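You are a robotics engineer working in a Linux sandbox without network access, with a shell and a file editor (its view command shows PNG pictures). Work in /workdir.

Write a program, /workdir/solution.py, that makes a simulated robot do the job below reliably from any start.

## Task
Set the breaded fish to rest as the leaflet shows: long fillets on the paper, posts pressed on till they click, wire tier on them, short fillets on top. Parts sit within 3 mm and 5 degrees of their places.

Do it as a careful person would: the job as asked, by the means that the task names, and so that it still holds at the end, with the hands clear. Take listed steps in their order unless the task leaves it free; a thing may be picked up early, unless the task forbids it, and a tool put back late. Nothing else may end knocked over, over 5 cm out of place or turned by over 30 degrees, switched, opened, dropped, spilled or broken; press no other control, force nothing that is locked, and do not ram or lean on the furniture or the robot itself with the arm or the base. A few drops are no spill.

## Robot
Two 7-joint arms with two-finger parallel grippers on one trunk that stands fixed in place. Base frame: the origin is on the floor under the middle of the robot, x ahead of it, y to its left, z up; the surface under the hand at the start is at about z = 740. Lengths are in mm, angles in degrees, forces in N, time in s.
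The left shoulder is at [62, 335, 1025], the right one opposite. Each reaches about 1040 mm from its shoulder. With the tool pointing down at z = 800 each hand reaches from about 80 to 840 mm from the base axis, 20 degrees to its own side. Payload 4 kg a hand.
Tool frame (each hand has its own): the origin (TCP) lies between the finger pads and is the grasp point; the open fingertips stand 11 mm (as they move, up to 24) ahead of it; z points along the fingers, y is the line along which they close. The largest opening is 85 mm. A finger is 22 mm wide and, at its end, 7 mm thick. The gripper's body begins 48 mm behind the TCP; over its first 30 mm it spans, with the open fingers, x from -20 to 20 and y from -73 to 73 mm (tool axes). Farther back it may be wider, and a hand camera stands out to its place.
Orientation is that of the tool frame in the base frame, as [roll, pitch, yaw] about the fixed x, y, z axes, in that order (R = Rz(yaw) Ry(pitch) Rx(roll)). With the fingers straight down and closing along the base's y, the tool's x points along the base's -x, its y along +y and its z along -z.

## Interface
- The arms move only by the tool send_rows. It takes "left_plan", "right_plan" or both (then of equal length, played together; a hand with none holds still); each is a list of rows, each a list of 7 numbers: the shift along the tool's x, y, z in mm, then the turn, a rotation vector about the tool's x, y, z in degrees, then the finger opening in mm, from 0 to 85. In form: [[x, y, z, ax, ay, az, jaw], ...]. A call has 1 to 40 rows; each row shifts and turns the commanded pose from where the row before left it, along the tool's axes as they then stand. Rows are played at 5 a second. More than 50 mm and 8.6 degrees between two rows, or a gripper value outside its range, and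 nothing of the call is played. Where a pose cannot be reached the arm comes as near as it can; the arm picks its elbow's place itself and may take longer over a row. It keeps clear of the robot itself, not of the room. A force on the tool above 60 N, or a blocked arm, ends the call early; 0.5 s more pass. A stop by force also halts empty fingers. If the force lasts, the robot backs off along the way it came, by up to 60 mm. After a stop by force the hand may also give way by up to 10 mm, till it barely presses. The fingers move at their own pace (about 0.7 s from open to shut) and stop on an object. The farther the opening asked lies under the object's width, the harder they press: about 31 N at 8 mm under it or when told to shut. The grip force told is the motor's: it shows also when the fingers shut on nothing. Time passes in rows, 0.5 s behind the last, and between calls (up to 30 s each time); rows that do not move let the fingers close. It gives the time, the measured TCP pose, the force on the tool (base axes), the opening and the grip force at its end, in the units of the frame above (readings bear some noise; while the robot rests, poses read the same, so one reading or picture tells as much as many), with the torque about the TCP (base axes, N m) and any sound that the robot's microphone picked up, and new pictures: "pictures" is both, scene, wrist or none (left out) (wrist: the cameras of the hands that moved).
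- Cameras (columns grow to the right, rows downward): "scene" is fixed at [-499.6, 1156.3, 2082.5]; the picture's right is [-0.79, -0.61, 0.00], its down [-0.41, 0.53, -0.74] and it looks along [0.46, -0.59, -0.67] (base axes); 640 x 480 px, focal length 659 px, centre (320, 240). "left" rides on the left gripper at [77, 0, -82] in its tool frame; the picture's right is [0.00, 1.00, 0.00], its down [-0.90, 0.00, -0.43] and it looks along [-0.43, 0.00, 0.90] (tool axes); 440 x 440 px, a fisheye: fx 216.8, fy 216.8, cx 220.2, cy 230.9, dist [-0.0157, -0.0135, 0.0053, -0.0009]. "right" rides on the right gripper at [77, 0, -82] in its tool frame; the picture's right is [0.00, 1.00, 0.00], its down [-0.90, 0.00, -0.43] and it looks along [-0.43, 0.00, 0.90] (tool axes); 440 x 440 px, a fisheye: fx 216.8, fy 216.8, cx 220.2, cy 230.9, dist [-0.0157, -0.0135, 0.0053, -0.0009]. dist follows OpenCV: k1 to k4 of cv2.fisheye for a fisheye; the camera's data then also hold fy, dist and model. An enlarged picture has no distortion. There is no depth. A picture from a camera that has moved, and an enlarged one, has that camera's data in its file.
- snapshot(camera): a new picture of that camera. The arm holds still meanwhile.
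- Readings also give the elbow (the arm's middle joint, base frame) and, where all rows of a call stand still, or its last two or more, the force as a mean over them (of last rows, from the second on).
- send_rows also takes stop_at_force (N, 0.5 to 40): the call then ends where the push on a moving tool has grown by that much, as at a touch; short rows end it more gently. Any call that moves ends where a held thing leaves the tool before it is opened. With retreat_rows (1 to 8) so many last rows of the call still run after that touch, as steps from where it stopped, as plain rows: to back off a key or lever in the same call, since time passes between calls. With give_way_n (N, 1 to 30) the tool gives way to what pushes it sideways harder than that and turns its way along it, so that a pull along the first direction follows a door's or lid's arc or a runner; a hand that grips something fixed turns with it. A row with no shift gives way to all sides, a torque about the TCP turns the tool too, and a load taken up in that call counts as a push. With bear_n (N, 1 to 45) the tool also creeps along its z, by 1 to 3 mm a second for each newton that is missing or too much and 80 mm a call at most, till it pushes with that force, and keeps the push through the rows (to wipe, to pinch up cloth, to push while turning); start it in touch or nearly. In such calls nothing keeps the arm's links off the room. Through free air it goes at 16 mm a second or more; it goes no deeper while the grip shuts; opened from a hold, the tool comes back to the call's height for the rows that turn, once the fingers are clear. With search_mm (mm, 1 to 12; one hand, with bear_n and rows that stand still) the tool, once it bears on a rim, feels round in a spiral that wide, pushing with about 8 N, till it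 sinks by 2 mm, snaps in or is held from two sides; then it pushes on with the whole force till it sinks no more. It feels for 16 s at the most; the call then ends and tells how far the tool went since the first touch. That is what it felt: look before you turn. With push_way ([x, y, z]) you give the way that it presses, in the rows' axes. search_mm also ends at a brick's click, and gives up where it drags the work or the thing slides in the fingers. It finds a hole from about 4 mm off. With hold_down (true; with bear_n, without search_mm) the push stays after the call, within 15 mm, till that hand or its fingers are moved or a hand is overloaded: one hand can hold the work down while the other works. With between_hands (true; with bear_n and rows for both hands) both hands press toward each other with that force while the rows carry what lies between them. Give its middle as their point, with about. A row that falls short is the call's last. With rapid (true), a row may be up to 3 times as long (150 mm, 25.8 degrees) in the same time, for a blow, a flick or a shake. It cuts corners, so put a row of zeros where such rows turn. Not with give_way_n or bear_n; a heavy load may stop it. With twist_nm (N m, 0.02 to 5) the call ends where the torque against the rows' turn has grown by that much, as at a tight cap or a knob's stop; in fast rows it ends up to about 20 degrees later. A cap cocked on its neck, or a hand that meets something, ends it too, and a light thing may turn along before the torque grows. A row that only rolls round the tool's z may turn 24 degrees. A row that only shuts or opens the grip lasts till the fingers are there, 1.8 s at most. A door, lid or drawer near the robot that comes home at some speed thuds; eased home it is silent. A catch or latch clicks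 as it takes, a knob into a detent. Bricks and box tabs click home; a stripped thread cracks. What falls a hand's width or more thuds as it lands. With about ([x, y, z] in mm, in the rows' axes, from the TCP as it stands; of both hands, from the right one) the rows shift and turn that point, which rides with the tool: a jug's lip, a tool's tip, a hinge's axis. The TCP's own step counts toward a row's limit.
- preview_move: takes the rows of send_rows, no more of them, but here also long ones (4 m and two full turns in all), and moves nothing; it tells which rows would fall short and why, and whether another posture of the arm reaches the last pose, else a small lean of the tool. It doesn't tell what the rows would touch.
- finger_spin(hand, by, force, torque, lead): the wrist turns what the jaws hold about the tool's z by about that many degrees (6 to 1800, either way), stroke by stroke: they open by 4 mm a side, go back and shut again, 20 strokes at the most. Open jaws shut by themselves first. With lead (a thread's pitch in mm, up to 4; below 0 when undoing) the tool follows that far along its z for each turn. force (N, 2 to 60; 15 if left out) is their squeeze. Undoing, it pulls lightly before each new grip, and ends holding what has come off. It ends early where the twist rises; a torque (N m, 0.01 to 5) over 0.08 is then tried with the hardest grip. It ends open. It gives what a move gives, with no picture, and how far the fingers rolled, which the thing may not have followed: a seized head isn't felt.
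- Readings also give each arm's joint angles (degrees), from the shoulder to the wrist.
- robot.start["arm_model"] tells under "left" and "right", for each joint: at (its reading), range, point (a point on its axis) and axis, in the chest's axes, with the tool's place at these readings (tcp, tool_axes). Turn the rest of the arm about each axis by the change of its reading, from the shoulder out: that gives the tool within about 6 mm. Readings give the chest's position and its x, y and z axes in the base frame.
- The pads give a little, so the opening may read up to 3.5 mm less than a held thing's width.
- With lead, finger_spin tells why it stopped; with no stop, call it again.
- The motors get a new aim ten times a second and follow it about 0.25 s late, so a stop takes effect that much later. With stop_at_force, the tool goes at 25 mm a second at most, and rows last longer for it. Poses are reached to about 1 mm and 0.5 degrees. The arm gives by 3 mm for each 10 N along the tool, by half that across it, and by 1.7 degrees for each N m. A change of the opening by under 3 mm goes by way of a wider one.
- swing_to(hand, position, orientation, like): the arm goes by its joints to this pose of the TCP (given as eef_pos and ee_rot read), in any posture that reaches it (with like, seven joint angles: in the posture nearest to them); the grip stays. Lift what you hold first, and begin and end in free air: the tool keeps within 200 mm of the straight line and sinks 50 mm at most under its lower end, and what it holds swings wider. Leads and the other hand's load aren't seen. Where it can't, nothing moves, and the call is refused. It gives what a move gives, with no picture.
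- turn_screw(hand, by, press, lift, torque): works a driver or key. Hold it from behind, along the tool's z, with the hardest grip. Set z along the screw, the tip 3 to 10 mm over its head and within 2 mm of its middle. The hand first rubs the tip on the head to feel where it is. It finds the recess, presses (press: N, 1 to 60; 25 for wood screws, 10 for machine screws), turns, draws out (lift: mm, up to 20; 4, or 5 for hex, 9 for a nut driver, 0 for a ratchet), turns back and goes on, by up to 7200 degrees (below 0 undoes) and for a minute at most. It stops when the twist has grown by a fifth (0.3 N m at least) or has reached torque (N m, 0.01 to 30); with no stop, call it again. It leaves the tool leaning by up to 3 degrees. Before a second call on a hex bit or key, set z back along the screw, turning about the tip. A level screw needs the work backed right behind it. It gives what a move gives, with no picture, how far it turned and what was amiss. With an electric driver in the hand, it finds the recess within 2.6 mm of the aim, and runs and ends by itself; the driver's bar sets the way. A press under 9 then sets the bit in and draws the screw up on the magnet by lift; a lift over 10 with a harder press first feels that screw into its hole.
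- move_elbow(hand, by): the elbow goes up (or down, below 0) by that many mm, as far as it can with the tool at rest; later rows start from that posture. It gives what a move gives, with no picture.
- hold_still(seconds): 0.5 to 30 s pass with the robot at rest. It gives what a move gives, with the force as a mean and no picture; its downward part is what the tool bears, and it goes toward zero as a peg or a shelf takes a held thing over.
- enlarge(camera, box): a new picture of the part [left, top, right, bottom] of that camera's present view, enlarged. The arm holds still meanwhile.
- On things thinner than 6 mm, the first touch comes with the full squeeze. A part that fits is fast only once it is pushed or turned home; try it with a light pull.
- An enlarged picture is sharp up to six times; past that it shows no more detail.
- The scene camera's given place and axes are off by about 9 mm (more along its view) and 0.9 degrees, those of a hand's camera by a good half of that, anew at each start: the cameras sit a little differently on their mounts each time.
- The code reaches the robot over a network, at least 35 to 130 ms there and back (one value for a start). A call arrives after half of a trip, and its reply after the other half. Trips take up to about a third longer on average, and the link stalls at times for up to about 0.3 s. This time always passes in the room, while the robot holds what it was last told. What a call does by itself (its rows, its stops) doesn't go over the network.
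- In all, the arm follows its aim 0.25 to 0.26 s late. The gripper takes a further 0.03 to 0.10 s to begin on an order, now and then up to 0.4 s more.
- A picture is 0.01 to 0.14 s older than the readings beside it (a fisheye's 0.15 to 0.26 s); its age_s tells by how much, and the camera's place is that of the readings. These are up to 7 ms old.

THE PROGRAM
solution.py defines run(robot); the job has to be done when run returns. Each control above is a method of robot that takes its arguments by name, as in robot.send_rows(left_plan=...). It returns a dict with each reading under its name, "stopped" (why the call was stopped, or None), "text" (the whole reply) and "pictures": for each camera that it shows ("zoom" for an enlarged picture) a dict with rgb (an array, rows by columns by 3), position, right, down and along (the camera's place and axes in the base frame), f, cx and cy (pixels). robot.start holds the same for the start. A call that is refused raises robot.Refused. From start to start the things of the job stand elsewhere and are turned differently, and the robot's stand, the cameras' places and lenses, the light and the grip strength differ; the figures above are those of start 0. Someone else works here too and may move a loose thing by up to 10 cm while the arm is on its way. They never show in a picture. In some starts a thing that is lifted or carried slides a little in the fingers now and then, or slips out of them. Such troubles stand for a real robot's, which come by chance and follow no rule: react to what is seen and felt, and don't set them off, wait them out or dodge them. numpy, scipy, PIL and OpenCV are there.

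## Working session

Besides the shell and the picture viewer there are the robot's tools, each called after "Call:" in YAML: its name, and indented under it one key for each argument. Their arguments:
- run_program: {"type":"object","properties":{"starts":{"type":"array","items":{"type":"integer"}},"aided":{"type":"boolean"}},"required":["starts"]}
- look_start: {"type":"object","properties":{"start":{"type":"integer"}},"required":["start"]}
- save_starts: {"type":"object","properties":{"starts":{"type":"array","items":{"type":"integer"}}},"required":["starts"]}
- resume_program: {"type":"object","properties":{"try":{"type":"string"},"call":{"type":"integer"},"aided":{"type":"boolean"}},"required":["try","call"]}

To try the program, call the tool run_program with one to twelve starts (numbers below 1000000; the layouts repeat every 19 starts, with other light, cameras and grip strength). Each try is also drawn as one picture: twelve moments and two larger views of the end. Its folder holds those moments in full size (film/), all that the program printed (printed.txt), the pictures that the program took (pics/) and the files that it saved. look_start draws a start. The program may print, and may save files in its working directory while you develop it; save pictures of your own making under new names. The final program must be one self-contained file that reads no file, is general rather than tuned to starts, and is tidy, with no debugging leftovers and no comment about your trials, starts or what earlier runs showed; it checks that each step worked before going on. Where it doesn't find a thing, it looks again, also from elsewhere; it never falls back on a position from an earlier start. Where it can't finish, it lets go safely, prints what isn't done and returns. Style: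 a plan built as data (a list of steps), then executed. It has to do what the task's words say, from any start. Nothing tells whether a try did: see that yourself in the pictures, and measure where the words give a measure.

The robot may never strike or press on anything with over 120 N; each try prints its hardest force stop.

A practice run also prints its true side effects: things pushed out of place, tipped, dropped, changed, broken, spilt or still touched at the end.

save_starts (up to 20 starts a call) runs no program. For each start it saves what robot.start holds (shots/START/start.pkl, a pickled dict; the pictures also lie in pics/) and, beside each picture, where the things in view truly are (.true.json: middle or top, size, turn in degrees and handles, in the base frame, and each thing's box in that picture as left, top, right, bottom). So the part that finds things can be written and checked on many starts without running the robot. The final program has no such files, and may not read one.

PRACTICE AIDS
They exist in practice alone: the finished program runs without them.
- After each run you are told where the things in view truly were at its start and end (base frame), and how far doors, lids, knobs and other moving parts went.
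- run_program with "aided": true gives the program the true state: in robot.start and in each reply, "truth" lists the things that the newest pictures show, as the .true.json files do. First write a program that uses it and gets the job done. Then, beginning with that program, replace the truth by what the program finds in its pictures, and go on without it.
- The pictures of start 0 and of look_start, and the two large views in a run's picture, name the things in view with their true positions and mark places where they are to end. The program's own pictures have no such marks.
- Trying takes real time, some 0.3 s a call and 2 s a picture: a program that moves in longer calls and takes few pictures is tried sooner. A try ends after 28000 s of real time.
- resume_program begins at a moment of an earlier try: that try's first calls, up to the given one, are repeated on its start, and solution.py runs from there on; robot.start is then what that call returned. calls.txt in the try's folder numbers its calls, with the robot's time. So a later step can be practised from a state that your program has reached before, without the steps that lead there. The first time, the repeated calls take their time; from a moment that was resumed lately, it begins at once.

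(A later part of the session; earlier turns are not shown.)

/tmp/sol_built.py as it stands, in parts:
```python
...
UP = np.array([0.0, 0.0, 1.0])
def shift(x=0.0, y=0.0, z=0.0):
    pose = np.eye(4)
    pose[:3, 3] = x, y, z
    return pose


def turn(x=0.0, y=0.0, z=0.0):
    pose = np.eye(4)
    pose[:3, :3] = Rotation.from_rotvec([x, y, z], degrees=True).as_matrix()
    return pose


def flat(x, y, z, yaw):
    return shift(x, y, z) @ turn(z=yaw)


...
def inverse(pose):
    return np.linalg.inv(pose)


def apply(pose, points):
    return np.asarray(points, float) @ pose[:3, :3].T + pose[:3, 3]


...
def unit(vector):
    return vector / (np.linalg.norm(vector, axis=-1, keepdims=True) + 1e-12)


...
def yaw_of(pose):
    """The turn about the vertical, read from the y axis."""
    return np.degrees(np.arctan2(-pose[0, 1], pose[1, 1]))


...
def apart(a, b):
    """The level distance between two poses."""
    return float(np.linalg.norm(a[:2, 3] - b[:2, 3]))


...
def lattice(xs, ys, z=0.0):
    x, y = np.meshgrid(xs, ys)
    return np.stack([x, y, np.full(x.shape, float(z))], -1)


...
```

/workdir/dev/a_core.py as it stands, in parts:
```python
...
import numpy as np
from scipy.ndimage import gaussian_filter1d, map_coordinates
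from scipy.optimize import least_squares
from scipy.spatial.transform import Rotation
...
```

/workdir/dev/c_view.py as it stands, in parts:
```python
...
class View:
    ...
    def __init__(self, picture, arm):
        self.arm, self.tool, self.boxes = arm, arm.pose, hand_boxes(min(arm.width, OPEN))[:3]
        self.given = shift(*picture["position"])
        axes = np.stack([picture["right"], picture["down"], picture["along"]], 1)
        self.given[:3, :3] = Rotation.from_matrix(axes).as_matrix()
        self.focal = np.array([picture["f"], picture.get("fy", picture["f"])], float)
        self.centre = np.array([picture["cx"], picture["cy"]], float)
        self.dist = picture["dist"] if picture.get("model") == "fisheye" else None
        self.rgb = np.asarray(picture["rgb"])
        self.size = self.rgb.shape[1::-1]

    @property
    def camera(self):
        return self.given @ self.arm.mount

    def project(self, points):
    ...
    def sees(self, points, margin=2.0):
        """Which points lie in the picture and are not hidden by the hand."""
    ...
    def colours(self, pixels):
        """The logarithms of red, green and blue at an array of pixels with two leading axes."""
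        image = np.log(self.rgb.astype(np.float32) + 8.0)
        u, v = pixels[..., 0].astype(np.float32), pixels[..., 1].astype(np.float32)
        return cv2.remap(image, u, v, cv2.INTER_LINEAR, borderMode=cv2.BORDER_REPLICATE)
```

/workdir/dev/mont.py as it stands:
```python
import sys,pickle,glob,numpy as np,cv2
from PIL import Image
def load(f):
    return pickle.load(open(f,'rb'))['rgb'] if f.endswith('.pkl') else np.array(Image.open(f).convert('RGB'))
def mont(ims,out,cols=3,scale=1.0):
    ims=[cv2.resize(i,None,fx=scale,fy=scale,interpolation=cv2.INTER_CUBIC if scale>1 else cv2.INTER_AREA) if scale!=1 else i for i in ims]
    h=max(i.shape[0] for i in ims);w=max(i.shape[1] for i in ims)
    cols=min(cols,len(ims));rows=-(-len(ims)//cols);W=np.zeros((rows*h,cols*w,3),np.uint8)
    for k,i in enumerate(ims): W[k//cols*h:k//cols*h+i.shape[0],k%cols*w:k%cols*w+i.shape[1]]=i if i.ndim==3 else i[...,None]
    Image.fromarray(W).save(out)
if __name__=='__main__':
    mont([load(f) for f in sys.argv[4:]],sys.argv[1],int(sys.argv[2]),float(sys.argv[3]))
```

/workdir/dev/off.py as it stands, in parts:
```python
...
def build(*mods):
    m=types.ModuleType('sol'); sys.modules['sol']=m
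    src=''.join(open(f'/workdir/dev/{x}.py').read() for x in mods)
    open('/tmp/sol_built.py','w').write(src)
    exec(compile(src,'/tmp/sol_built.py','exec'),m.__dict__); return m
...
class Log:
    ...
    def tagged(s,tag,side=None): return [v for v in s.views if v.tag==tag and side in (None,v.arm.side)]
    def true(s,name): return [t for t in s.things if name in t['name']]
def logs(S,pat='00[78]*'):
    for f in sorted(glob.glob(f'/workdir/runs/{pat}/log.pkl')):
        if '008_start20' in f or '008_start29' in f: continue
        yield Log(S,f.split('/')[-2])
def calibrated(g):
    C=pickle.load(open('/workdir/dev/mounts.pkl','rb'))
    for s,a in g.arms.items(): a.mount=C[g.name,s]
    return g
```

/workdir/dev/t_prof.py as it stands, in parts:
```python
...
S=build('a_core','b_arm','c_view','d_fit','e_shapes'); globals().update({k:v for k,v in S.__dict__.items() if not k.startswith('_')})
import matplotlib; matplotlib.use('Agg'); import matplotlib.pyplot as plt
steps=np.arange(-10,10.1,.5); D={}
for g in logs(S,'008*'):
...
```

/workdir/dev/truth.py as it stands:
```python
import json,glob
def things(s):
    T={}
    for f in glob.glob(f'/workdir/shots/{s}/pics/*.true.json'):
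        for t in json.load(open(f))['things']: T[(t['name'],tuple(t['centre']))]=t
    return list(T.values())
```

View /workdir/my/c.png

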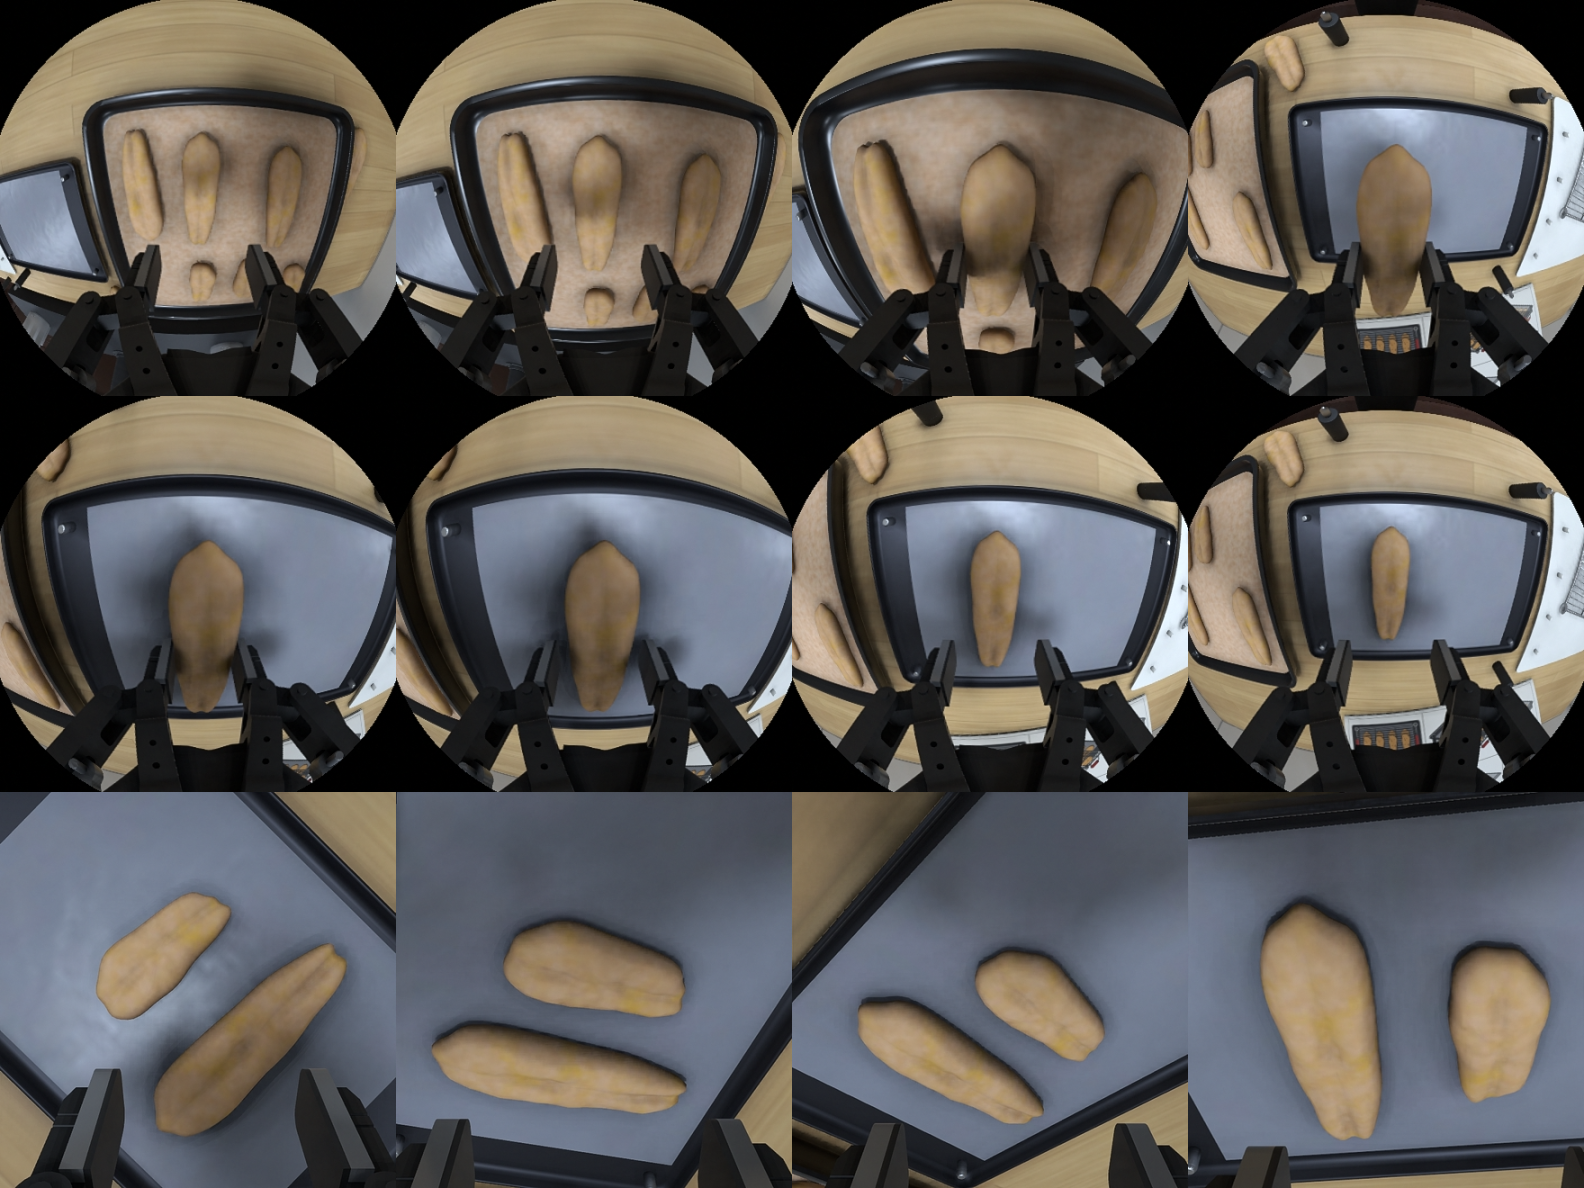

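```bash
cd /workdir/dev; python3 - <<'E'
s=open('t_prof.py').read()
s=s.replace("import matplotlib; matplotlib.use('Agg'); import matplotlib.pyplot as plt\n","")
s=s[:s.index('fig,ax')]+'''
np.set_printoptions(linewidth=200)
print(steps[4:-4:2])
for a in ('fillet','survey'):
  for b in ('tray','wood'):
    for k in ('near','top','far'):
        c=np.concatenate(D[a,b,k])
        for nm,y in (('L  ',c.mean(-1)),('G-B',(c[...,1]-c[...,2]))):
            print(a[0],b,k.ljust(4),nm,' '.join('%4d'%z for z in 100*np.median(y,0)[4:-4:2]))
'''
open('t_prof.py','w').write(s)
E
python3 t_prof.py
```

```text
[-8. -7. -6. -5. -4. -3. -2. -1.  0.  1.  2.  3.  4.  5.  6.  7.  8.]
f tray near L     -2   -4   -7  -12  -18  -26  -36  -47  -58  -61  -55  -43  -30  -20  -14  -10   -7
f tray near G-B    0    0    1    1    2    3    4    3    1   -3   -7  -10  -12  -13  -13  -13  -13
f tray top  L      0   -1   -2   -3   -5   -8  -12  -18  -21  -21  -18  -16  -14  -12  -10   -9   -7
f tray top  G-B    0    0    0    0    1    0    0   -1   -5   -8  -11  -12  -12  -13  -13  -13  -13
f tray far  L      1    2    2    3    3    2    0   -2   -4   -4   -2   -1    0    0    0    0    1
f tray far  G-B    0    0    0    0    0   -1   -1   -4   -7   -9  -11  -11  -12  -12  -12  -12  -12
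f wood near L     -1   -2   -4   -6  -10  -14  -22  -33  -42  -42  -40  -35  -28  -22  -18  -15  -12
f wood near G-B    0    0    1    1    2    1    2    2    1   -1   -4   -6   -7   -7   -7   -6   -6
f wood top  L      0   -1   -2   -4   -6  -10  -16  -25  -35  -41  -40  -36  -34  -30  -27  -25  -23
f wood top  G-B    0    0    0    0    1    1    0    1    0    0   -1   -2   -3   -3   -3   -3   -2
f wood far  L      1    2    2    2    2    1   -2  -12  -20  -19  -17  -14  -12  -11   -9   -8   -7
f wood far  G-B    0    0    0    0    0    0    0    0    0   -1   -2   -2   -2   -2   -2   -2   -2
s tray near L     -1   -3   -6   -9  -13  -19  -25  -29  -32  -31  -28  -21  -17  -14  -11   -9   -6
s tray near G-B    0    0    0    0    0    0    0    0   -2   -6   -9  -12  -13  -14  -14  -14  -14
s tray top  L      0   -1   -2   -4   -6   -9  -14  -18  -21  -21  -20  -17  -15  -13  -12  -11  -10
s tray top  G-B    0    0    0    0    0    0    0   -1   -3   -6   -9  -10  -11  -11  -12  -12  -12
s tray far  L      0    0    0   -1   -1   -4   -6  -10  -12  -13  -11  -10   -8   -7   -7   -6   -5
s tray far  G-B    0    0    0    0    0   -1   -2   -3   -5   -7   -9  -11  -11  -12  -12  -12  -12
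s wood near L     -2   -5   -7   -9  -14  -20  -30  -41  -46  -43  -45  -40  -34  -31  -29  -27  -25
s wood near G-B    0    0    1    1    1    1    0    0    0   -2   -5   -9  -10  -11  -10  -10  -10
s wood top  L     -1   -2   -4   -6   -9  -14  -20  -28  -34  -35  -33  -31  -28  -26  -23  -22  -22
s wood top  G-B    0    0    0    0    0    0    0    0    0   -1   -3   -4   -5   -6   -6   -5   -5
s wood far  L      0    0    0    1    0   -2   -8  -14  -16  -18  -17  -16  -16  -15  -13  -12  -11
s wood far  G-B    0    0    0   -1   -1   -1   -1   -1   -1   -2   -3   -3   -4   -4   -4   -4   -4
```

```bash
cd /workdir/dev; cat > d_fit.py <<'E'
# ---------------------------------------------------------------- fitting shapes to pictures

LEVEL = (0, 1, 5)
ANY_WAY = (0, 1, 2, 3, 4, 5)


@dataclass(eq=False)
class Part:
    """A convex piece of a thing."""
    points: np.ndarray
    tone: np.ndarray   # weights of the colours that give more on the part than beside it
    rim: tuple = None  # half sizes and height of a rim round it that may hide its edge

    def silhouette(self, eye, count):
        """Points spread evenly along the outline that is seen from the eye."""
        rays = self.points - eye
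        ahead = unit(rays.mean(0))
        plane = rays @ np.linalg.svd(ahead[None])[2][1:].T / np.maximum(rays @ ahead, 1.0)[:, None]
        ring = cv2.convexHull(plane.astype(np.float32), returnPoints=False)[:, 0]
        ring = np.append(ring, ring[0])
        run = np.append(0.0, np.cumsum(np.linalg.norm(np.diff(plane[ring], axis=0), axis=1)))
        at = (np.arange(count) + 0.5) * run[-1] / count
        return np.stack([np.interp(at, run, column) for column in self.points[ring].T], 1)


def outward(ring):
    """The outward normals of a closed line in a plane."""
    normals = unit(np.roll(ring, -1, 0) - np.roll(ring, 1, 0))[:, ::-1] * [1, -1]
    return normals * np.sign(np.sum(normals * (ring - ring.mean(0))))


def nudged(pose, change, free=ANY_WAY):
    """The pose shifted along, and turned about, those of its own six axes that are free."""
    full = np.zeros(6)
    full[list(free)] = change
    return pose @ shift(*full[:3]) @ turn(*full[3:])


class Outline:
    """The edges that one view shows near the outline that a part has at a pose."""

    COUNT = 72

    def __init__(self, view, part, pose, reach):
        eye = apply(inverse(pose), view.camera[:3, 3])
        points = part.silhouette(eye, self.COUNT)
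        seen = view.sees(apply(pose, points))
        if part.rim:
            share = (part.rim[2] - points[:, 2]) / (eye[2] - points[:, 2])
            seen &= (np.abs(points + (eye - points) * share[:, None])[:, :2] < part.rim[:2]).all(1)
        pixels = view.project(apply(pose, points))
        normals, tangents = outward(pixels), np.roll(pixels, -1, 0) - np.roll(pixels, 1, 0)
        self.scale = view.focal[0] / np.linalg.norm(part.points.mean(0) - eye)
        self.pitch = max(0.5 / self.scale, 0.3)
        self.middle = int(reach / self.pitch) + 2
        self.steps = np.arange(-self.middle, self.middle + 1) * self.pitch
        across = self.scale * self.steps[:, None] * normals[:, None]
        tones = sum(view.colours((pixels + k * tangents)[:, None] + across) for k in (-0.17, 0.0, 0.17)) @ part.tone
        fall = -gaussian_filter1d(tones / 3, 2.0, axis=1, order=1, mode="nearest")[seen] / self.pitch
        self.view, self.points, self.pixels, self.normals = view, points[seen], pixels[seen], normals[seen]
        self.fall, self.score = fall, fall / (np.abs(fall) + 0.04)

    def offsets(self, pose):
        """How far outward, in mm, the outline's points lie at another pose."""
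        return np.sum((self.view.project(apply(pose, self.points)) - self.pixels) * self.normals, 1) / self.scale

    def support(self, offsets):
        """The summed strength of the edges at rows of such offsets."""
        columns = np.clip(np.rint(offsets / self.pitch).astype(int) + self.middle, 0, 2 * self.middle)
        return self.score[np.arange(len(self.score)), columns].sum(-1)

    def edges(self):
        """The offset of the strongest edge at each point, and a weight from 0 to 1 for it."""
        best = (self.fall * (1 - 0.5 * (self.steps / self.steps[-1]) ** 2))[:, 1:-1].argmax(1) + 1
        rows = np.arange(len(best))
        before, peak, after = (self.fall[rows, best + k] for k in (-1, 0, 1))
        bend = np.maximum(2 * peak - before - after, 1e-6)
        offsets = self.steps[best] + self.pitch * np.clip((after - before) / (2 * bend), -1, 1)
        return offsets, np.maximum(self.score[rows, best], 0.0)


def fit(parts, pose, views, free=LEVEL, reach=8.0):
    """Move the pose till the parts' outlines lie on edges. Returns it and a quality up to 1."""
    size = max(np.linalg.norm(part.points, axis=1).max() for part in parts)
    units = np.array([1.0 if axis < 3 else min(57.3 / size, 1.5) for axis in free])
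    tries = np.random.default_rng(0).uniform(-1, 1, (1500, len(free)))
    for span in (reach, reach / 2, 0.0, 0.0, 0.0):
        outlines = [Outline(view, part, pose, 1.5 * span + 2.5) for view in views for part in parts]
        count = sum(len(outline.points) for outline in outlines)
        if count < 25:
            return pose, 0.0
        slopes = [np.stack([o.offsets(nudged(pose, step, free)) for step in np.diag(units)]) for o in outlines]
        if span:
            votes = sum(o.support(span * tries @ slope) for o, slope in zip(outlines, slopes))
            change = span * tries[votes.argmax()]
        else:
            offsets, weights = (np.concatenate(column) for column in zip(*(o.edges() for o in outlines)))
            slope, change = np.concatenate(slopes, 1), np.zeros(len(free))
            for _ in range(5):
                weighed = slope * weights / (1 + (change @ slope - offsets) ** 2)
                change = np.linalg.solve(weighed @ slope.T + 0.3 * np.eye(len(free)), weighed @ offsets)
        pose = nudged(pose, change * units, free)
    return pose, sum(o.support(change @ slope) for o, slope in zip(outlines, slopes)) / count


def scan(parts, views, heights, yaws, low, high, most):
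    """The likeliest places (x, y, yaw) of a thing between two corners, by its outline from above."""
    cell = 2.0
    xs, ys = (np.arange(a, b, cell) for a, b in zip(low, high))
    rings = [part.silhouette(1e4 * UP, 160)[:, :2] for part in parts]
    half = int(max(np.linalg.norm(ring, axis=1).max() for ring in rings) / cell) + 2
    fields = {}
    for tone in {tuple(part.tone) for part in parts}:
        field, total = 0.0, 1e-3
        for view, height in itertools.product(views, heights):
            image, weight = view.overhead(xs, ys, height)
            down, along = np.gradient(cv2.GaussianBlur(image @ np.float32(tone), (0, 0), 0.8), cell)
            field = field - weight * np.stack([along, down]) / (np.hypot(along, down) + 0.03)
            total = total + weight
        fields[tone] = (field / total).astype(np.float32)
    best, best_yaw = np.full((len(ys), len(xs)), -1.0), np.zeros((len(ys), len(xs)))
    for yaw in yaws:
        score = 0.0
        for part, ring in zip(parts, rings):
            ring = ring @ turn(z=yaw)[:2, :2].T
            columns, rows = (np.rint(ring / cell).astype(int) + half).T
            for field, normal in zip(fields[tuple(part.tone)], outward(ring).T):
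                kernel = np.zeros((2 * half + 1,) * 2, np.float32)
                np.add.at(kernel, (rows, columns), normal / (len(ring) * len(parts)))
                score = score + cv2.filter2D(field, -1, kernel, borderType=cv2.BORDER_CONSTANT)
        best_yaw[score > best] = yaw
        best = np.maximum(best, score)
    places = []
    for _ in range(most):
        row, column = np.unravel_index(best.argmax(), best.shape)
        places.append((xs[column], ys[row], best_yaw[row, column], best[row, column]))
        cv2.circle(best, (int(column), int(row)), 9, -1.0, -1)
    return places


E
python3 - <<'E'
s=open('c_view.py').read()
s=s.replace("""        self.rgb = np.asarray(picture["rgb"])
        self.size = self.rgb.shape[1::-1]
""","""        self.rgb = np.asarray(picture["rgb"])
        self.size = self.rgb.shape[1::-1]
        self.image = np.log(self.rgb.astype(np.float32) + 12.0)
""").replace("        image = np.log(self.rgb.astype(np.float32) + 8.0)\n","").replace("cv2.remap(image,","cv2.remap(self.image,")
s=s.rstrip('\n')+'''

    def overhead(self, xs, ys, height):
        """The colours on a level grid, and weights that tell how well each cell is seen."""
        def spread(values):
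            return cv2.resize(values.astype(np.float32), None, fx=4, fy=4)[4:len(ys) + 4, 4:len(xs) + 4]

        coarse = lattice(*(v[0] + (v[1] - v[0]) * (np.arange(-4, len(v) + 8, 4) + 1.5) for v in (xs, ys)), height)
        rays = self.camera[:3, 3] - coarse
        weight = self.sees(coarse, margin=5.0) * unit(rays)[..., 2] ** 8 * 250.0 / np.linalg.norm(rays, axis=-1)
        return self.colours(spread(self.project(coarse))), spread(weight)


'''
open('c_view.py','w').write(s)
E
cat > e_shapes.py <<'E'
# ---------------------------------------------------------------- the things of the job

TABLE = 740.0
BRIGHT = np.full(3, 1 / 3)
RED = np.array([0.6, -0.6, 0.0])
GOLDEN = np.array([1.0, 1.8, -2.1])


def loft(sections):
    """A rounded body from its cross-sections along y: (y, left, right, bottom, top)."""
    angles = np.linspace(0, 2 * np.pi, 16, endpoint=False)
    across, up = (np.sign(v) * np.abs(v) ** (2 / 3) / 2 + 0.5 for v in (np.cos(angles), np.sin(angles)))
    return np.concatenate([np.stack([left + (right - left) * across, np.full(16, y), low + (top - low) * up], 1)
                           for y, left, right, low, top in sections])


def block(half_x, half_y, *heights):
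    return np.array(list(itertools.product((-half_x, half_x), (-half_y, half_y), heights)), float)


def lathe(*rings):
    """A round body from its rings along z: (radius, height)."""
    angles = np.linspace(0, 2 * np.pi, 24, endpoint=False)
    return np.array([(r * np.cos(a), r * np.sin(a), z) for r, z in rings for a in angles])


LONG = [Part(loft([
    (-68.5, -4, 1, 5, 12), (-58, -17, 14, 1, 16), (-42, -22, 19.5, 0, 18), (-20, -20, 18.5, 0, 21),
    (8, -17.5, 17.5, 0, 20.5), (40, -16, 17, 0, 15.5), (62, -9, 12, 1, 13.5), (68, -7, 7, 2, 11)]), GOLDEN)]
SHORT = [Part(loft([
    (-42.5, -1, 9.5, 4, 14), (-38, -10.5, 14.5, 0, 17), (-24, -20, 19, 0, 19), (-12, -19.5, 19, 0, 20),
    (5, -18, 19, 0, 18), (29, -12.5, 16, 0, 16.5), (35, -11, 15, 0, 12), (42.5, 2, 12.5, 3, 11.5)]), GOLDEN)]
PAPER = Part(block(126, 94, 6.0), BRIGHT, (155, 99, 19.5))
PAN = [PAPER, Part(block(162, 106, 15.0), -BRIGHT)]
TRAY = [Part(block(157, 170, 28.0), -BRIGHT), Part(block(143, 156, 13.0), BRIGHT)]
POST = [Part(lathe((9.5, 0), (9.5, 55)), -BRIGHT)]
TIER = [Part(apply(shift(x), block(6.5, 30, 30.0, 42.0)), RED) for x in (-140, 140)]
E
cat > t_det.py <<'E'
import sys,time; sys.path.insert(0,'/workdir/dev')
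from off import *
S=build('a_core','b_arm','c_view','d_fit','e_shapes'); globals().update({k:v for k,v in S.__dict__.items() if not k.startswith('_')})
np.set_printoptions(precision=1,suppress=True,linewidth=200)
LO,HI=(180,-680),(900,820)
def near(V,pose,n=3): return sorted(V,key=lambda v:apart(v.camera,pose)+300*(1-v.sees(apply(pose,block(30,30,10))).mean()))[:n]
def err(P,ts,sym):
    t=min(ts,key=lambda t:np.hypot(*(P[:2,3]-t['centre'][:2]))); return np.r_[P[:2,3]-t['centre'][:2],(yaw_of(P)-t['yaw']+sym/2)%sym-sym/2]
if __name__=='__main__':
  for g in logs(S):
    V=g.tagged('survey'); t0=time.time(); out=''
    for name,parts,z,yaws,H in (('pan',PAN,740,range(0,180,2),[750]),('tray',TRAY,740,range(0,180,2),[760])):
        c=scan(parts,V,H,yaws,LO,HI,40); far=[k for k in c if np.hypot(k[0]-c[0][0],k[1]-c[0][1])>40][0]
        P=flat(c[0][0],c[0][1],z,c[0][2]); P,q=fit(parts,P,near(V,P,4))
        out+=f' {name} {c[0][3]:.2f}/{far[3]:.2f} q{q:.2f} {err(P,g.true(name),180) if g.true(name) else None}'
    calibrated(g)
    c=scan(TIER,V,[784],range(0,180,2),LO,HI,40); far=[k for k in c if np.hypot(k[0]-c[0][0],k[1]-c[0][1])>40][0]
    P=flat(c[0][0],c[0][1],748,c[0][2]); P,q=fit(TIER,P,near(V,P,4),free=(0,1,2,5))
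    out+=f' tier {c[0][3]:.2f}/{far[3]:.2f} q{q:.2f} {err(P,g.true("tier"),180)} {P[2,3]:.1f}'
    print(g.name,out,round(time.time()-t0,1))
E
python3 t_det.py
```

```text
Still running in the background as job /tmp/bash_jobs.1000/32e4782d1e57 (pid 2118).
```

```bash
cat /tmp/bash_jobs.1000/32e4782d1e57/stdout; top -bn1 | head -12; kill -- -$(cat /tmp/bash_jobs.1000/32e4782d1e57/pid)
```

```text
top - 18:13:17 up 58 min,  0 users,  load average: 1.02, 0.95, 0.63
Tasks: 75 total, 2 running, 73 sleep, 0 d-sleep, 0 stopped, 0 zombie
%Cpu(s): 48.0 us,  0.0 sy,  0.0 ni, 40.0 id,  2.0 wa,  0.0 hi,  0.0 si, 10.0 st 
MiB Mem :   3991.8 total,   3285.5 free,    590.6 used,    334.4 buff/cache     
MiB Swap:      0.0 total,      0.0 free,      0.0 used.   3401.2 avail Mem 

  PID USER      PR  NI    VIRT    RES    SHR S  %CPU  %MEM     TIME+ COMMAND
 2124 agent     20   0  774476 303116  60408 R  90.2   7.4   8:54.45 python3.13
 1879 root      20   0       0      0      0 I   4.7   0.0   0:03.58 kdamond.0
    1 root      10 -10   67920  13080   9704 S   0.0   0.3   0:24.05 process_a+
    2 root      20   0       0      0      0 S   0.0   0.0   0:00.07 kthreadd
    3 root      20   0       0      0      0 S   0.0   0.0   0:00.00 pool_work+
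```

```bash
cd /workdir/dev; python3 - <<'E'
s=open('d_fit.py').read()
s=s[:s.index('def scan(')]+'''def scan(parts, views, heights, yaws, low, high, most):
    """The likeliest places (x, y, yaw) of a thing between two corners, by its outline from above."""
    rings = [part.silhouette(1e4 * UP, 160)[:, :2] for part in parts]
    radius = max(np.linalg.norm(ring, axis=1).max() for ring in rings)
    cell = 2.0 if radius < 100 else 4.0
    xs, ys = (a + cell * np.arange(next_fast_len(int((b - a) / cell))) for a, b in zip(low, high))
    fields, total = np.zeros((len(parts), len(ys), len(xs)), np.complex64), 1e-3
    for view, height in itertools.product(views, heights):
        image, weight = view.overhead(xs, ys, height)
        total = total + weight
        for field, part in zip(fields, parts):
            down, along = np.gradient(cv2.GaussianBlur(image @ np.float32(part.tone), (0, 0), 0.8), cell)
            field -= weight * (along + 1j * down) / (np.hypot(along, down) + 0.03)
    spectra = fft2(fields / total)
    best, best_yaw = np.full(fields.shape[1:], -1.0), np.zeros(fields.shape[1:])
    for yaw in yaws:
        kernels = np.zeros_like(fields)
        for kernel, ring in zip(kernels, rings):
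            ring = ring @ turn(z=yaw)[:2, :2].T
            np.add.at(kernel, tuple(np.rint(ring / cell).astype(int).T[::-1]), outward(ring) @ [1, 1j] / len(ring))
        score = ifft2((spectra * fft2(kernels).conj()).mean(0)).real
        best_yaw[score > best] = yaw
        best = np.maximum(best, score)
    places = []
    for _ in range(most):
        row, column = np.unravel_index(best.argmax(), best.shape)
        places.append((xs[column], ys[row], best_yaw[row, column], best[row, column]))
        cv2.circle(best, (int(column), int(row)), 9, -1.0, -1)
    return places


'''
open('d_fit.py','w').write(s)
s=open('a_core.py').read()
s=s.replace("from scipy.ndimage import gaussian_filter1d, map_coordinates\n","from scipy.fft import fft2, ifft2, next_fast_len\nfrom scipy.ndimage import gaussian_filter1d\n")
open('a_core.py','w').write(s)
E
export OMP_NUM_THREADS=1 OPENBLAS_NUM_THREADS=1; timeout 300 python3 -u t_det.py
```

```text
007_start4  pan 0.58/0.36 q0.50 [-1.4  7.1 -0.5] tray 0.61/0.36 q0.65 [-9.5  6.6 -0.2] tier 0.56/0.30 q0.58 [ 1.7 -1.7  0.1] 747.5 2.6
007_start8  pan 0.46/0.30 q0.31 [ 1.8 -5.5 -0. ] tray 0.43/0.31 q0.46 [-3.9  3.5 -0.1] tier 0.55/0.28 q0.58 [-1.1  0.7  0.4] 750.3 2.3
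008_start19  pan 0.55/0.37 q0.53 [10.4  0.7 -0.4] tray 0.62/0.37 q0.64 [-2.6  1.2  0.1] tier 0.56/0.29 q0.54 [-1.9  0.5 -0.8] 744.4 2.1
008_start21  pan 0.61/0.38 q0.61 [ 6.8 -2.4  0.3] tray 0.63/0.36 q0.51 [ 9.   4.6 -0.1] tier 0.57/0.30 q0.56 [-0.3 -0.6 -0.8] 750.8 2.5
008_start22  pan 0.65/0.41 q0.60 [ 5.4 -3.6 -0.4] tray 0.65/0.36 q0.44 [ 2.2  2.7 -0.1] tier 0.56/0.27 q0.59 [-0.5  0.8  0.1] 741.3 2.4
008_start25  pan 0.63/0.41 q0.69 [-1.1  0.  -0.2] tray 0.50/0.35 q0.56 [-3.  -5.6  0.1] tier 0.55/0.29 q0.49 [ 1.6  1.3 -0.6] 742.4 2.1
008_start26  pan 0.58/0.38 q0.45 [-3.4  1.5 -0.2] tray 0.63/0.34 q0.66 [ 1.  -3.9 -0. ] tier 0.57/0.30 q0.59 [ 0.1 -0.7 -0.3] 745.1 2.2
008_start31  pan 0.64/0.33 q0.74 [0.9 3.8 0.2] tray 0.60/0.34 q0.61 [0.4 2.8 0.2] tier 0.56/0.29 q0.49 [-2.5 -1.4  0.4] 747.2 1.9
008_start32  pan 0.54/0.36 q0.71 [ 2.2 -1.5  0.1] tray 0.64/0.35 q0.67 [-0.8 -3.   0.1] tier 0.55/0.27 q0.54 [ 1.   0.5 -0.2] 743.4 2.3
008_start33  pan 0.63/0.33 q0.63 [-8.2  5.6  0.3] tray 0.62/0.32 q0.59 [-6.9  5.3 -0.1] tier 0.56/0.29 q0.61 [ 0.4 -0.6 -0.3] 745.4 2.2
008_start35  pan 0.56/0.37 q0.67 [4.4 0.8 0.3] tray 0.57/0.36 q0.64 [ 0.6 -0.5  1.2] tier 0.57/0.31 q0.56 [0.2 0.1 0.5] 743.5 1.9
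008_start36  pan 0.60/0.36 q0.52 [2.8 6.9 0.4] tray 0.57/0.36 q0.53 [4.2 4.9 0.1] tier 0.54/0.30 q0.53 [1.7 1.8 0.9] 744.7 2.2
```

```bash
cd /workdir/dev; cat > t_det2.py <<'E'
from t_det import *
def inside(t,p,hx,hy):
    l=apply(inverse(flat(*t['centre'][:2],0,t['yaw'])),[p[0],p[1],0]); return abs(l[0])<hx and abs(l[1])<hy
for g in logs(S):
    calibrated(g); V=g.tagged('survey'); t0=time.time(); C=[]
    tray=g.true('tray')[0]
    for name,parts in (('long',LONG),('short',SHORT)):
        for x,y,yaw,sc in scan(parts,V,[756],range(0,360,6),LO,HI,24):
            if sc<.25: continue
            z=752 if inside(tray,(x,y),157,170) else 740
            R=[]
            for fl in (0,180):
                P=flat(x,y,z,yaw+fl); R.append(fit(parts,P,near(V,P,3),reach=7))
            R.sort(key=lambda r:-r[1]); C.append((R[0][1],R[1][1],sc,name,R[0][0]))
    C.sort(key=lambda c:-c[0]*(1.08 if c[3]=='long' else 1)); K=[]
    for c in C:
        ax=lambda c:apply(c[4],[[0,y,0] for y in np.linspace(-1,1,7)*(50 if c[3]=='long' else 25)])[:,:2]
        if all(np.linalg.norm(ax(c)[:,None]-ax(k),axis=2).min()>25 for k in K): K.append(c)
    print(g.name,round(time.time()-t0,1),' | '.join(f'{n[0]} {q:.2f}/{q2:.2f} '+(('%.0f'%np.hypot(*e[:2])+(' FLIP' if abs(e[2])>90 else ',%.0f'%e[2])) if np.hypot(*(e:=err(P,g.true(n),360))[:2])<15 else f'X{P[:2,3].round()}') for q,q2,sc,n,P in K[:10]))
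E
export OMP_NUM_THREADS=1 OPENBLAS_NUM_THREADS=1; timeout 550 python3 -u t_det2.py
```

```text
007_start4 6.7 l 0.58/0.45 2,1 | l 0.56/0.42 1,1 | l 0.55/0.50 X[589. 295.] | l 0.54/0.40 1,0 | s 0.52/0.46 X[ 654. -136.] | l 0.48/0.43 X[619. -75.] | l 0.47/0.47 X[413. 379.] | s 0.49/0.35 1,1 | s 0.48/0.34 0,0 | l 0.43/0.37 X[ 413. -335.]
007_start8 7.3 l 0.60/0.45 1,0 | l 0.58/0.45 1,1 | l 0.56/0.41 1,1 | l 0.53/0.38 2,2 | l 0.52/0.47 X[579. 327.] | s 0.54/0.35 2,1 | s 0.53/0.41 2,0 | s 0.52/0.37 3,1 | l 0.42/0.38 X[ 413. -173.] | l 0.39/0.38 X[ 412. -311.]
008_start19 7.2 l 0.61/0.40 1,1 | l 0.60/0.42 1,1 | s 0.65/0.57 1,3 | l 0.56/0.40 2,1 | s 0.56/0.37 0,1 | s 0.54/0.37 1,1 | l 0.50/0.48 X[ 477. -128.] | l 0.50/0.49 X[ 268. -234.] | l 0.46/0.43 X[ 268. -383.] | s 0.44/0.38 1,0
008_start21 7.4 l 0.67/0.47 0,2 | l 0.61/0.43 1,0 | l 0.57/0.55 X[ 315. -233.] | l 0.57/0.42 1,1 | s 0.59/0.41 1,1 | s 0.58/0.38 1,1 | l 0.53/0.53 X[ 316. -380.] | s 0.56/0.38 1,0 | l 0.49/0.48 X[ 522. -127.] | l 0.46/0.39 X[315. 275.]
008_start22 7.4 l 0.62/0.43 1,1 | l 0.62/0.45 1,1 | l 0.61/0.44 1,0 | l 0.59/0.57 X[ 316. -236.] | l 0.58/0.42 0,1 | l 0.57/0.52 X[ 541. -118.] | s 0.60/0.50 2,3 | l 0.56/0.55 X[ 317. -361.] | s 0.57/0.41 1,1 | l 0.47/0.45 X[316. 327.]
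008_start25 7.1 l 0.65/0.54 2,1 | l 0.62/0.43 2,1 | l 0.61/0.41 1,1 | l 0.59/0.58 X[ 315. -193.] | l 0.54/0.54 X[490. -25.] | l 0.54/0.41 2,2 | s 0.58/0.39 1,1 | s 0.57/0.40 2,1 | s 0.56/0.39 1,1 | s 0.53/0.36 2,0
008_start26 7.1 l 0.61/0.48 1,1 | l 0.59/0.49 1,1 | l 0.56/0.41 2,1 | l 0.55/0.53 X[ 596. -120.] | l 0.52/0.50 X[ 364. -252.] | s 0.56/0.39 1,0 | s 0.55/0.40 1,1 | l 0.49/0.46 X[ 364. -392.] | l 0.48/0.36 0,0 | l 0.44/0.37 X[596. 238.]
008_start31 7.3 s 0.67/0.59 1,1 | l 0.62/0.44 0,1 | s 0.66/0.54 1,0 | l 0.59/0.40 1,1 | l 0.56/0.40 0,1 | l 0.52/0.46 X[ 266. -136.] | l 0.51/0.48 X[267. 363.] | l 0.51/0.42 0,2 | s 0.54/0.38 0,1 | s 0.54/0.39 1,1
008_start32 7.8 l 0.60/0.58 X[ 316. -200.] | l 0.59/0.43 1,1 | l 0.57/0.38 1,1 | l 0.53/0.52 X[ 317. -329.] | s 0.57/0.42 0,0 | l 0.53/0.39 1,1 | s 0.54/0.38 1,-1 | s 0.53/0.37 1,1 | s 0.51/0.38 2,-0 | l 0.46/0.35 2,-0
008_start33 7.2 l 0.64/0.53 1,0 | l 0.60/0.45 1,1 | l 0.58/0.43 0,0 | s 0.57/0.36 0,-0 | s 0.56/0.52 3,5 | l 0.51/0.38 1,1 | s 0.54/0.37 1,1 | l 0.39/0.36 X[ 413. -284.] | l 0.37/0.34 X[504. 246.] | s 0.35/0.28 2,1
008_start35 6.8 l 0.58/0.43 1,1 | l 0.57/0.43 1,1 | l 0.57/0.56 X[ 269. -193.] | l 0.57/0.42 1,1 | l 0.55/0.51 X[481. -26.] | s 0.59/0.50 1,-1 | s 0.56/0.44 1,1 | s 0.54/0.52 X[ 268. -295.] | s 0.53/0.38 1,1 | l 0.49/0.41 X[267. 525.]
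008_start36 7.6 l 0.59/0.45 1,0 | l 0.59/0.45 1,1 | l 0.58/0.43 1,1 | s 0.62/0.56 2,2 | s 0.61/0.52 1,2 | l 0.52/0.47 X[ 564. -128.] | s 0.57/0.38 1,0 | s 0.55/0.37 1,1 | l 0.47/0.46 X[ 365. -356.] | l 0.36/0.30 X[ 364. -140.]
```

```bash
cd /workdir/dev; cat > t_det3.py <<'E'
from t_det import *
import pickle
def inside(t,p,hx,hy):
    l=apply(inverse(flat(*t['centre'][:2],0,t['yaw'])),[p[0],p[1],0]); return abs(l[0])<hx and abs(l[1])<hy
R=[]
for g in logs(S):
    calibrated(g); V=g.tagged('survey'); tray=g.true('tray')[0]
    for name,parts in (('long',LONG),('short',SHORT)):
        for rank,(x,y,yaw,sc) in enumerate(scan(parts,V,[756],range(0,360,6),LO,HI,60)):
            if sc<.2: continue
            z=752 if inside(tray,(x,y),157,170) else 740
            for fl in (0,180):
                P=flat(x,y,z,yaw+fl); W=near(V,P,3); P,q=fit(parts,P,W,reach=7)
                e=err(P,g.true(name),360); d=np.hypot(*e[:2]); other=min(np.hypot(*(P[:2,3]-t['centre'][:2])) for t in g.true('fillet'))
                lab='true' if d<5 and abs(e[2])<10 else 'flip' if d<12 else 'part' if other<45 else 'false'
                O=[Outline(v,parts[0],P,4) for v in W]
                R.append(dict(log=g.name,name=name,rank=rank,sc=sc,P=P,q=q,lab=lab,pts=np.concatenate([o.points for o in O]),
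                  fall=np.concatenate([o.fall[:,o.middle] for o in O]),off=np.concatenate([o.edges()[0] for o in O]),w=np.concatenate([o.edges()[1] for o in O])))
pickle.dump(R,open('/tmp/cands.pkl','wb'))
E
export OMP_NUM_THREADS=1 OPENBLAS_NUM_THREADS=1; timeout 550 python3 -u t_det3.py
cat > t_det4.py <<'E'
import pickle,numpy as np
R=pickle.load(open('/tmp/cands.pkl','rb'))
from truth import things
def sect(r,n):
    p=r['pts'][:,:2]/([20,68] if r['name']=='long' else [20,43]); return (np.floor((np.arctan2(p[:,1],p[:,0])/2/np.pi*n+.5))%n).astype(int)
def secm(r,v,n): s=sect(r,n); return np.array([v[s==k].mean() for k in range(n) if (s==k).sum()>2] or [0])
sat=lambda f,c:f/(abs(f)+c)
Q={'q':lambda r:r['q'],
 'sat.015':lambda r:sat(r['fall'],.015).mean(),
 'min4':lambda r:secm(r,sat(r['fall'],.02),4).min(),
 'min8':lambda r:secm(r,sat(r['fall'],.02),8).min(),
 'low8':lambda r:np.sort(secm(r,sat(r['fall'],.02),8))[:3].mean(),
 'low12':lambda r:np.sort(secm(r,sat(r['fall'],.02),12))[:4].mean(),
 'q33':lambda r:np.sort(sat(r['fall'],.02))[:len(r['fall'])//3].mean(),
 'q50':lambda r:np.sort(sat(r['fall'],.02))[:len(r['fall'])//2].mean(),
 'inl':lambda r:(sat(r['fall'],.02)/(1+(r['off']/2)**2)).mean(),
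 'inl50':lambda r:np.sort(sat(r['fall'],.02)/(1+(r['off']/2.5)**2))[:len(r['fall'])//2].mean(),
}
for k,f in Q.items():
    T={}
    for r in R:
        if r['lab']=='true': key=(r['log'],tuple(np.round(r['P'][:2,3]/1))); kk=[x for x in T if x[0]==key[0] and np.hypot(*np.subtract(x[1],key[1]))<12]; key=kk[0] if kk else key; T[key]=max(T.get(key,-1),f(r))
    t=np.sort(list(T.values()))
    print(k.ljust(8),len(t),'true',t[[0,1,2,5,len(t)//2]].round(2),*[(l,np.sort([f(r) for r in R if r['lab']==l and len(r['fall'])>20])[::-1][[0,1,3,8]].round(2).tolist()) for l in ('false','part','flip')])
print(sum(len([t for t in things(int(l.split('start')[1])%19) if 'fillet' in t['name']]) for l in {r['log'] for r in R}))
print(sorted([(r['rank'],round(float(r['sc']),2)) for r in R if r['lab']=='true'])[-12:])
E
python3 t_det4.py
```

```text
q        95 true [0.27 0.28 0.35 0.41 0.56] ('false', [0.6, 0.6, 0.59, 0.59]) ('part', [0.59, 0.57, 0.55, 0.54]) ('flip', [0.61, 0.59, 0.56, 0.53])
sat.015  95 true [0.36 0.39 0.49 0.62 0.77] ('false', [0.73, 0.72, 0.72, 0.71]) ('part', [0.72, 0.72, 0.71, 0.71]) ('flip', [0.8, 0.77, 0.74, 0.7])
min4     95 true [0.17 0.24 0.27 0.29 0.68] ('false', [0.53, 0.49, 0.47, 0.45]) ('part', [0.6, 0.53, 0.51, 0.5]) ('flip', [0.66, 0.59, 0.58, 0.54])
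min8     95 true [-0.03  0.08  0.14  0.27  0.65] ('false', [0.37, 0.36, 0.32, 0.29]) ('part', [0.5, 0.5, 0.48, 0.43]) ('flip', [0.56, 0.52, 0.51, 0.45])
low8     95 true [0.18 0.21 0.26 0.36 0.67] ('false', [0.41, 0.41, 0.38, 0.36]) ('part', [0.55, 0.54, 0.52, 0.51]) ('flip', [0.63, 0.62, 0.55, 0.51])
low12    95 true [0.15 0.19 0.21 0.32 0.66] ('false', [0.39, 0.39, 0.33, 0.3]) ('part', [0.53, 0.51, 0.49, 0.47]) ('flip', [0.62, 0.6, 0.54, 0.49])
q33      95 true [-0.37 -0.24 -0.04  0.24  0.63] ('false', [0.36, 0.35, 0.34, 0.33]) ('part', [0.5, 0.5, 0.49, 0.46]) ('flip', [0.59, 0.53, 0.47, 0.4])
q50      95 true [-0.09  0.    0.16  0.37  0.66] ('false', [0.51, 0.5, 0.49, 0.49]) ('part', [0.56, 0.56, 0.55, 0.53]) ('flip', [0.64, 0.6, 0.55, 0.5])
inl      95 true [0.31 0.31 0.35 0.41 0.57] ('false', [0.49, 0.48, 0.48, 0.47]) ('part', [0.53, 0.52, 0.51, 0.5]) ('flip', [0.49, 0.45, 0.42, 0.42])
inl50    95 true [0.03 0.07 0.13 0.22 0.49] ('false', [0.28, 0.27, 0.26, 0.25]) ('part', [0.38, 0.38, 0.36, 0.34]) ('flip', [0.35, 0.31, 0.26, 0.24])
96
[(28, 0.45), (30, 0.51), (32, 0.47), (33, 0.46), (34, 0.43), (37, 0.44), (41, 0.45), (48, 0.41), (49, 0.4), (54, 0.41), (55, 0.4), (55, 0.41)]
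```

```bash
cd /workdir/dev; cat > t_det5.py <<'E'
from t_det import *
import pickle
R=pickle.load(open('/tmp/cands.pkl','rb'))
def draw(v,parts,P,half=70,col=(0,255,0),out=260):
    c=v.project(apply(P,[0,0,10])); sc=v.focal[0]/np.linalg.norm(v.camera[:3,3]-P[:3,3]); k=out/(2*half*sc)
    M=np.array([[k,0,out/2-k*c[0]],[0,k,out/2-k*c[1]]]); im=cv2.warpAffine(v.rgb,M,(out,out),flags=cv2.INTER_CUBIC)
    for p in parts:
        pts=apply(P,p.silhouette(apply(inverse(P),v.camera[:3,3]),40))
        for u,s in zip(v.project(pts)@M[:,:2].T+M[:,2],v.sees(pts)): cv2.circle(im,tuple(int(x) for x in u),1,col if s else (0,0,255),-1)
    return im
if __name__=='__main__':
  W=[]
  for g in logs(S):
    calibrated(g); V=g.tagged('survey')
    for t in g.true('fillet'):
        c=[r for r in R if r['log']==g.name and r['lab']=='true' and np.hypot(*(r['P'][:2,3]-t['centre'][:2]))<6]
        q=max([np.sort(r['fall']/(abs(r['fall'])+.02))[:len(r['fall'])//3].mean() for r in c] or [-1])
        if q<.3:
            P=flat(*t['centre'][:2],t['foot_top_z'][0],t['yaw']); print(g.name,t['name'][:5],t['centre'],t['tilt'],round(q,2))
            W+=[draw(v,LONG if 'long' in t['name'] else SHORT,P,80) for v in near(V,P,3)]
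  mont(W,'/workdir/my/c.png',6,1)
E
python3 t_det5.py
```

```text
007_start4 short [421.0, -70.0, 750.0] 0 -1
008_start19 long  [549.0, -483.0, 750.0] 0 0.02
008_start21 long  [455.0, -487.0, 750.0] 0 0.1
008_start22 short [421.0, -498.0, 750.0] 0 0.24
008_start26 short [420.0, -474.0, 750.0] 0 -0.24
008_start31 long  [501.0, -431.0, 750.0] 0 0.28
008_start33 short [587.0, -489.0, 750.0] 0 -0.04
008_start36 long  [679.0, -480.0, 750.0] 0 -0.37
```

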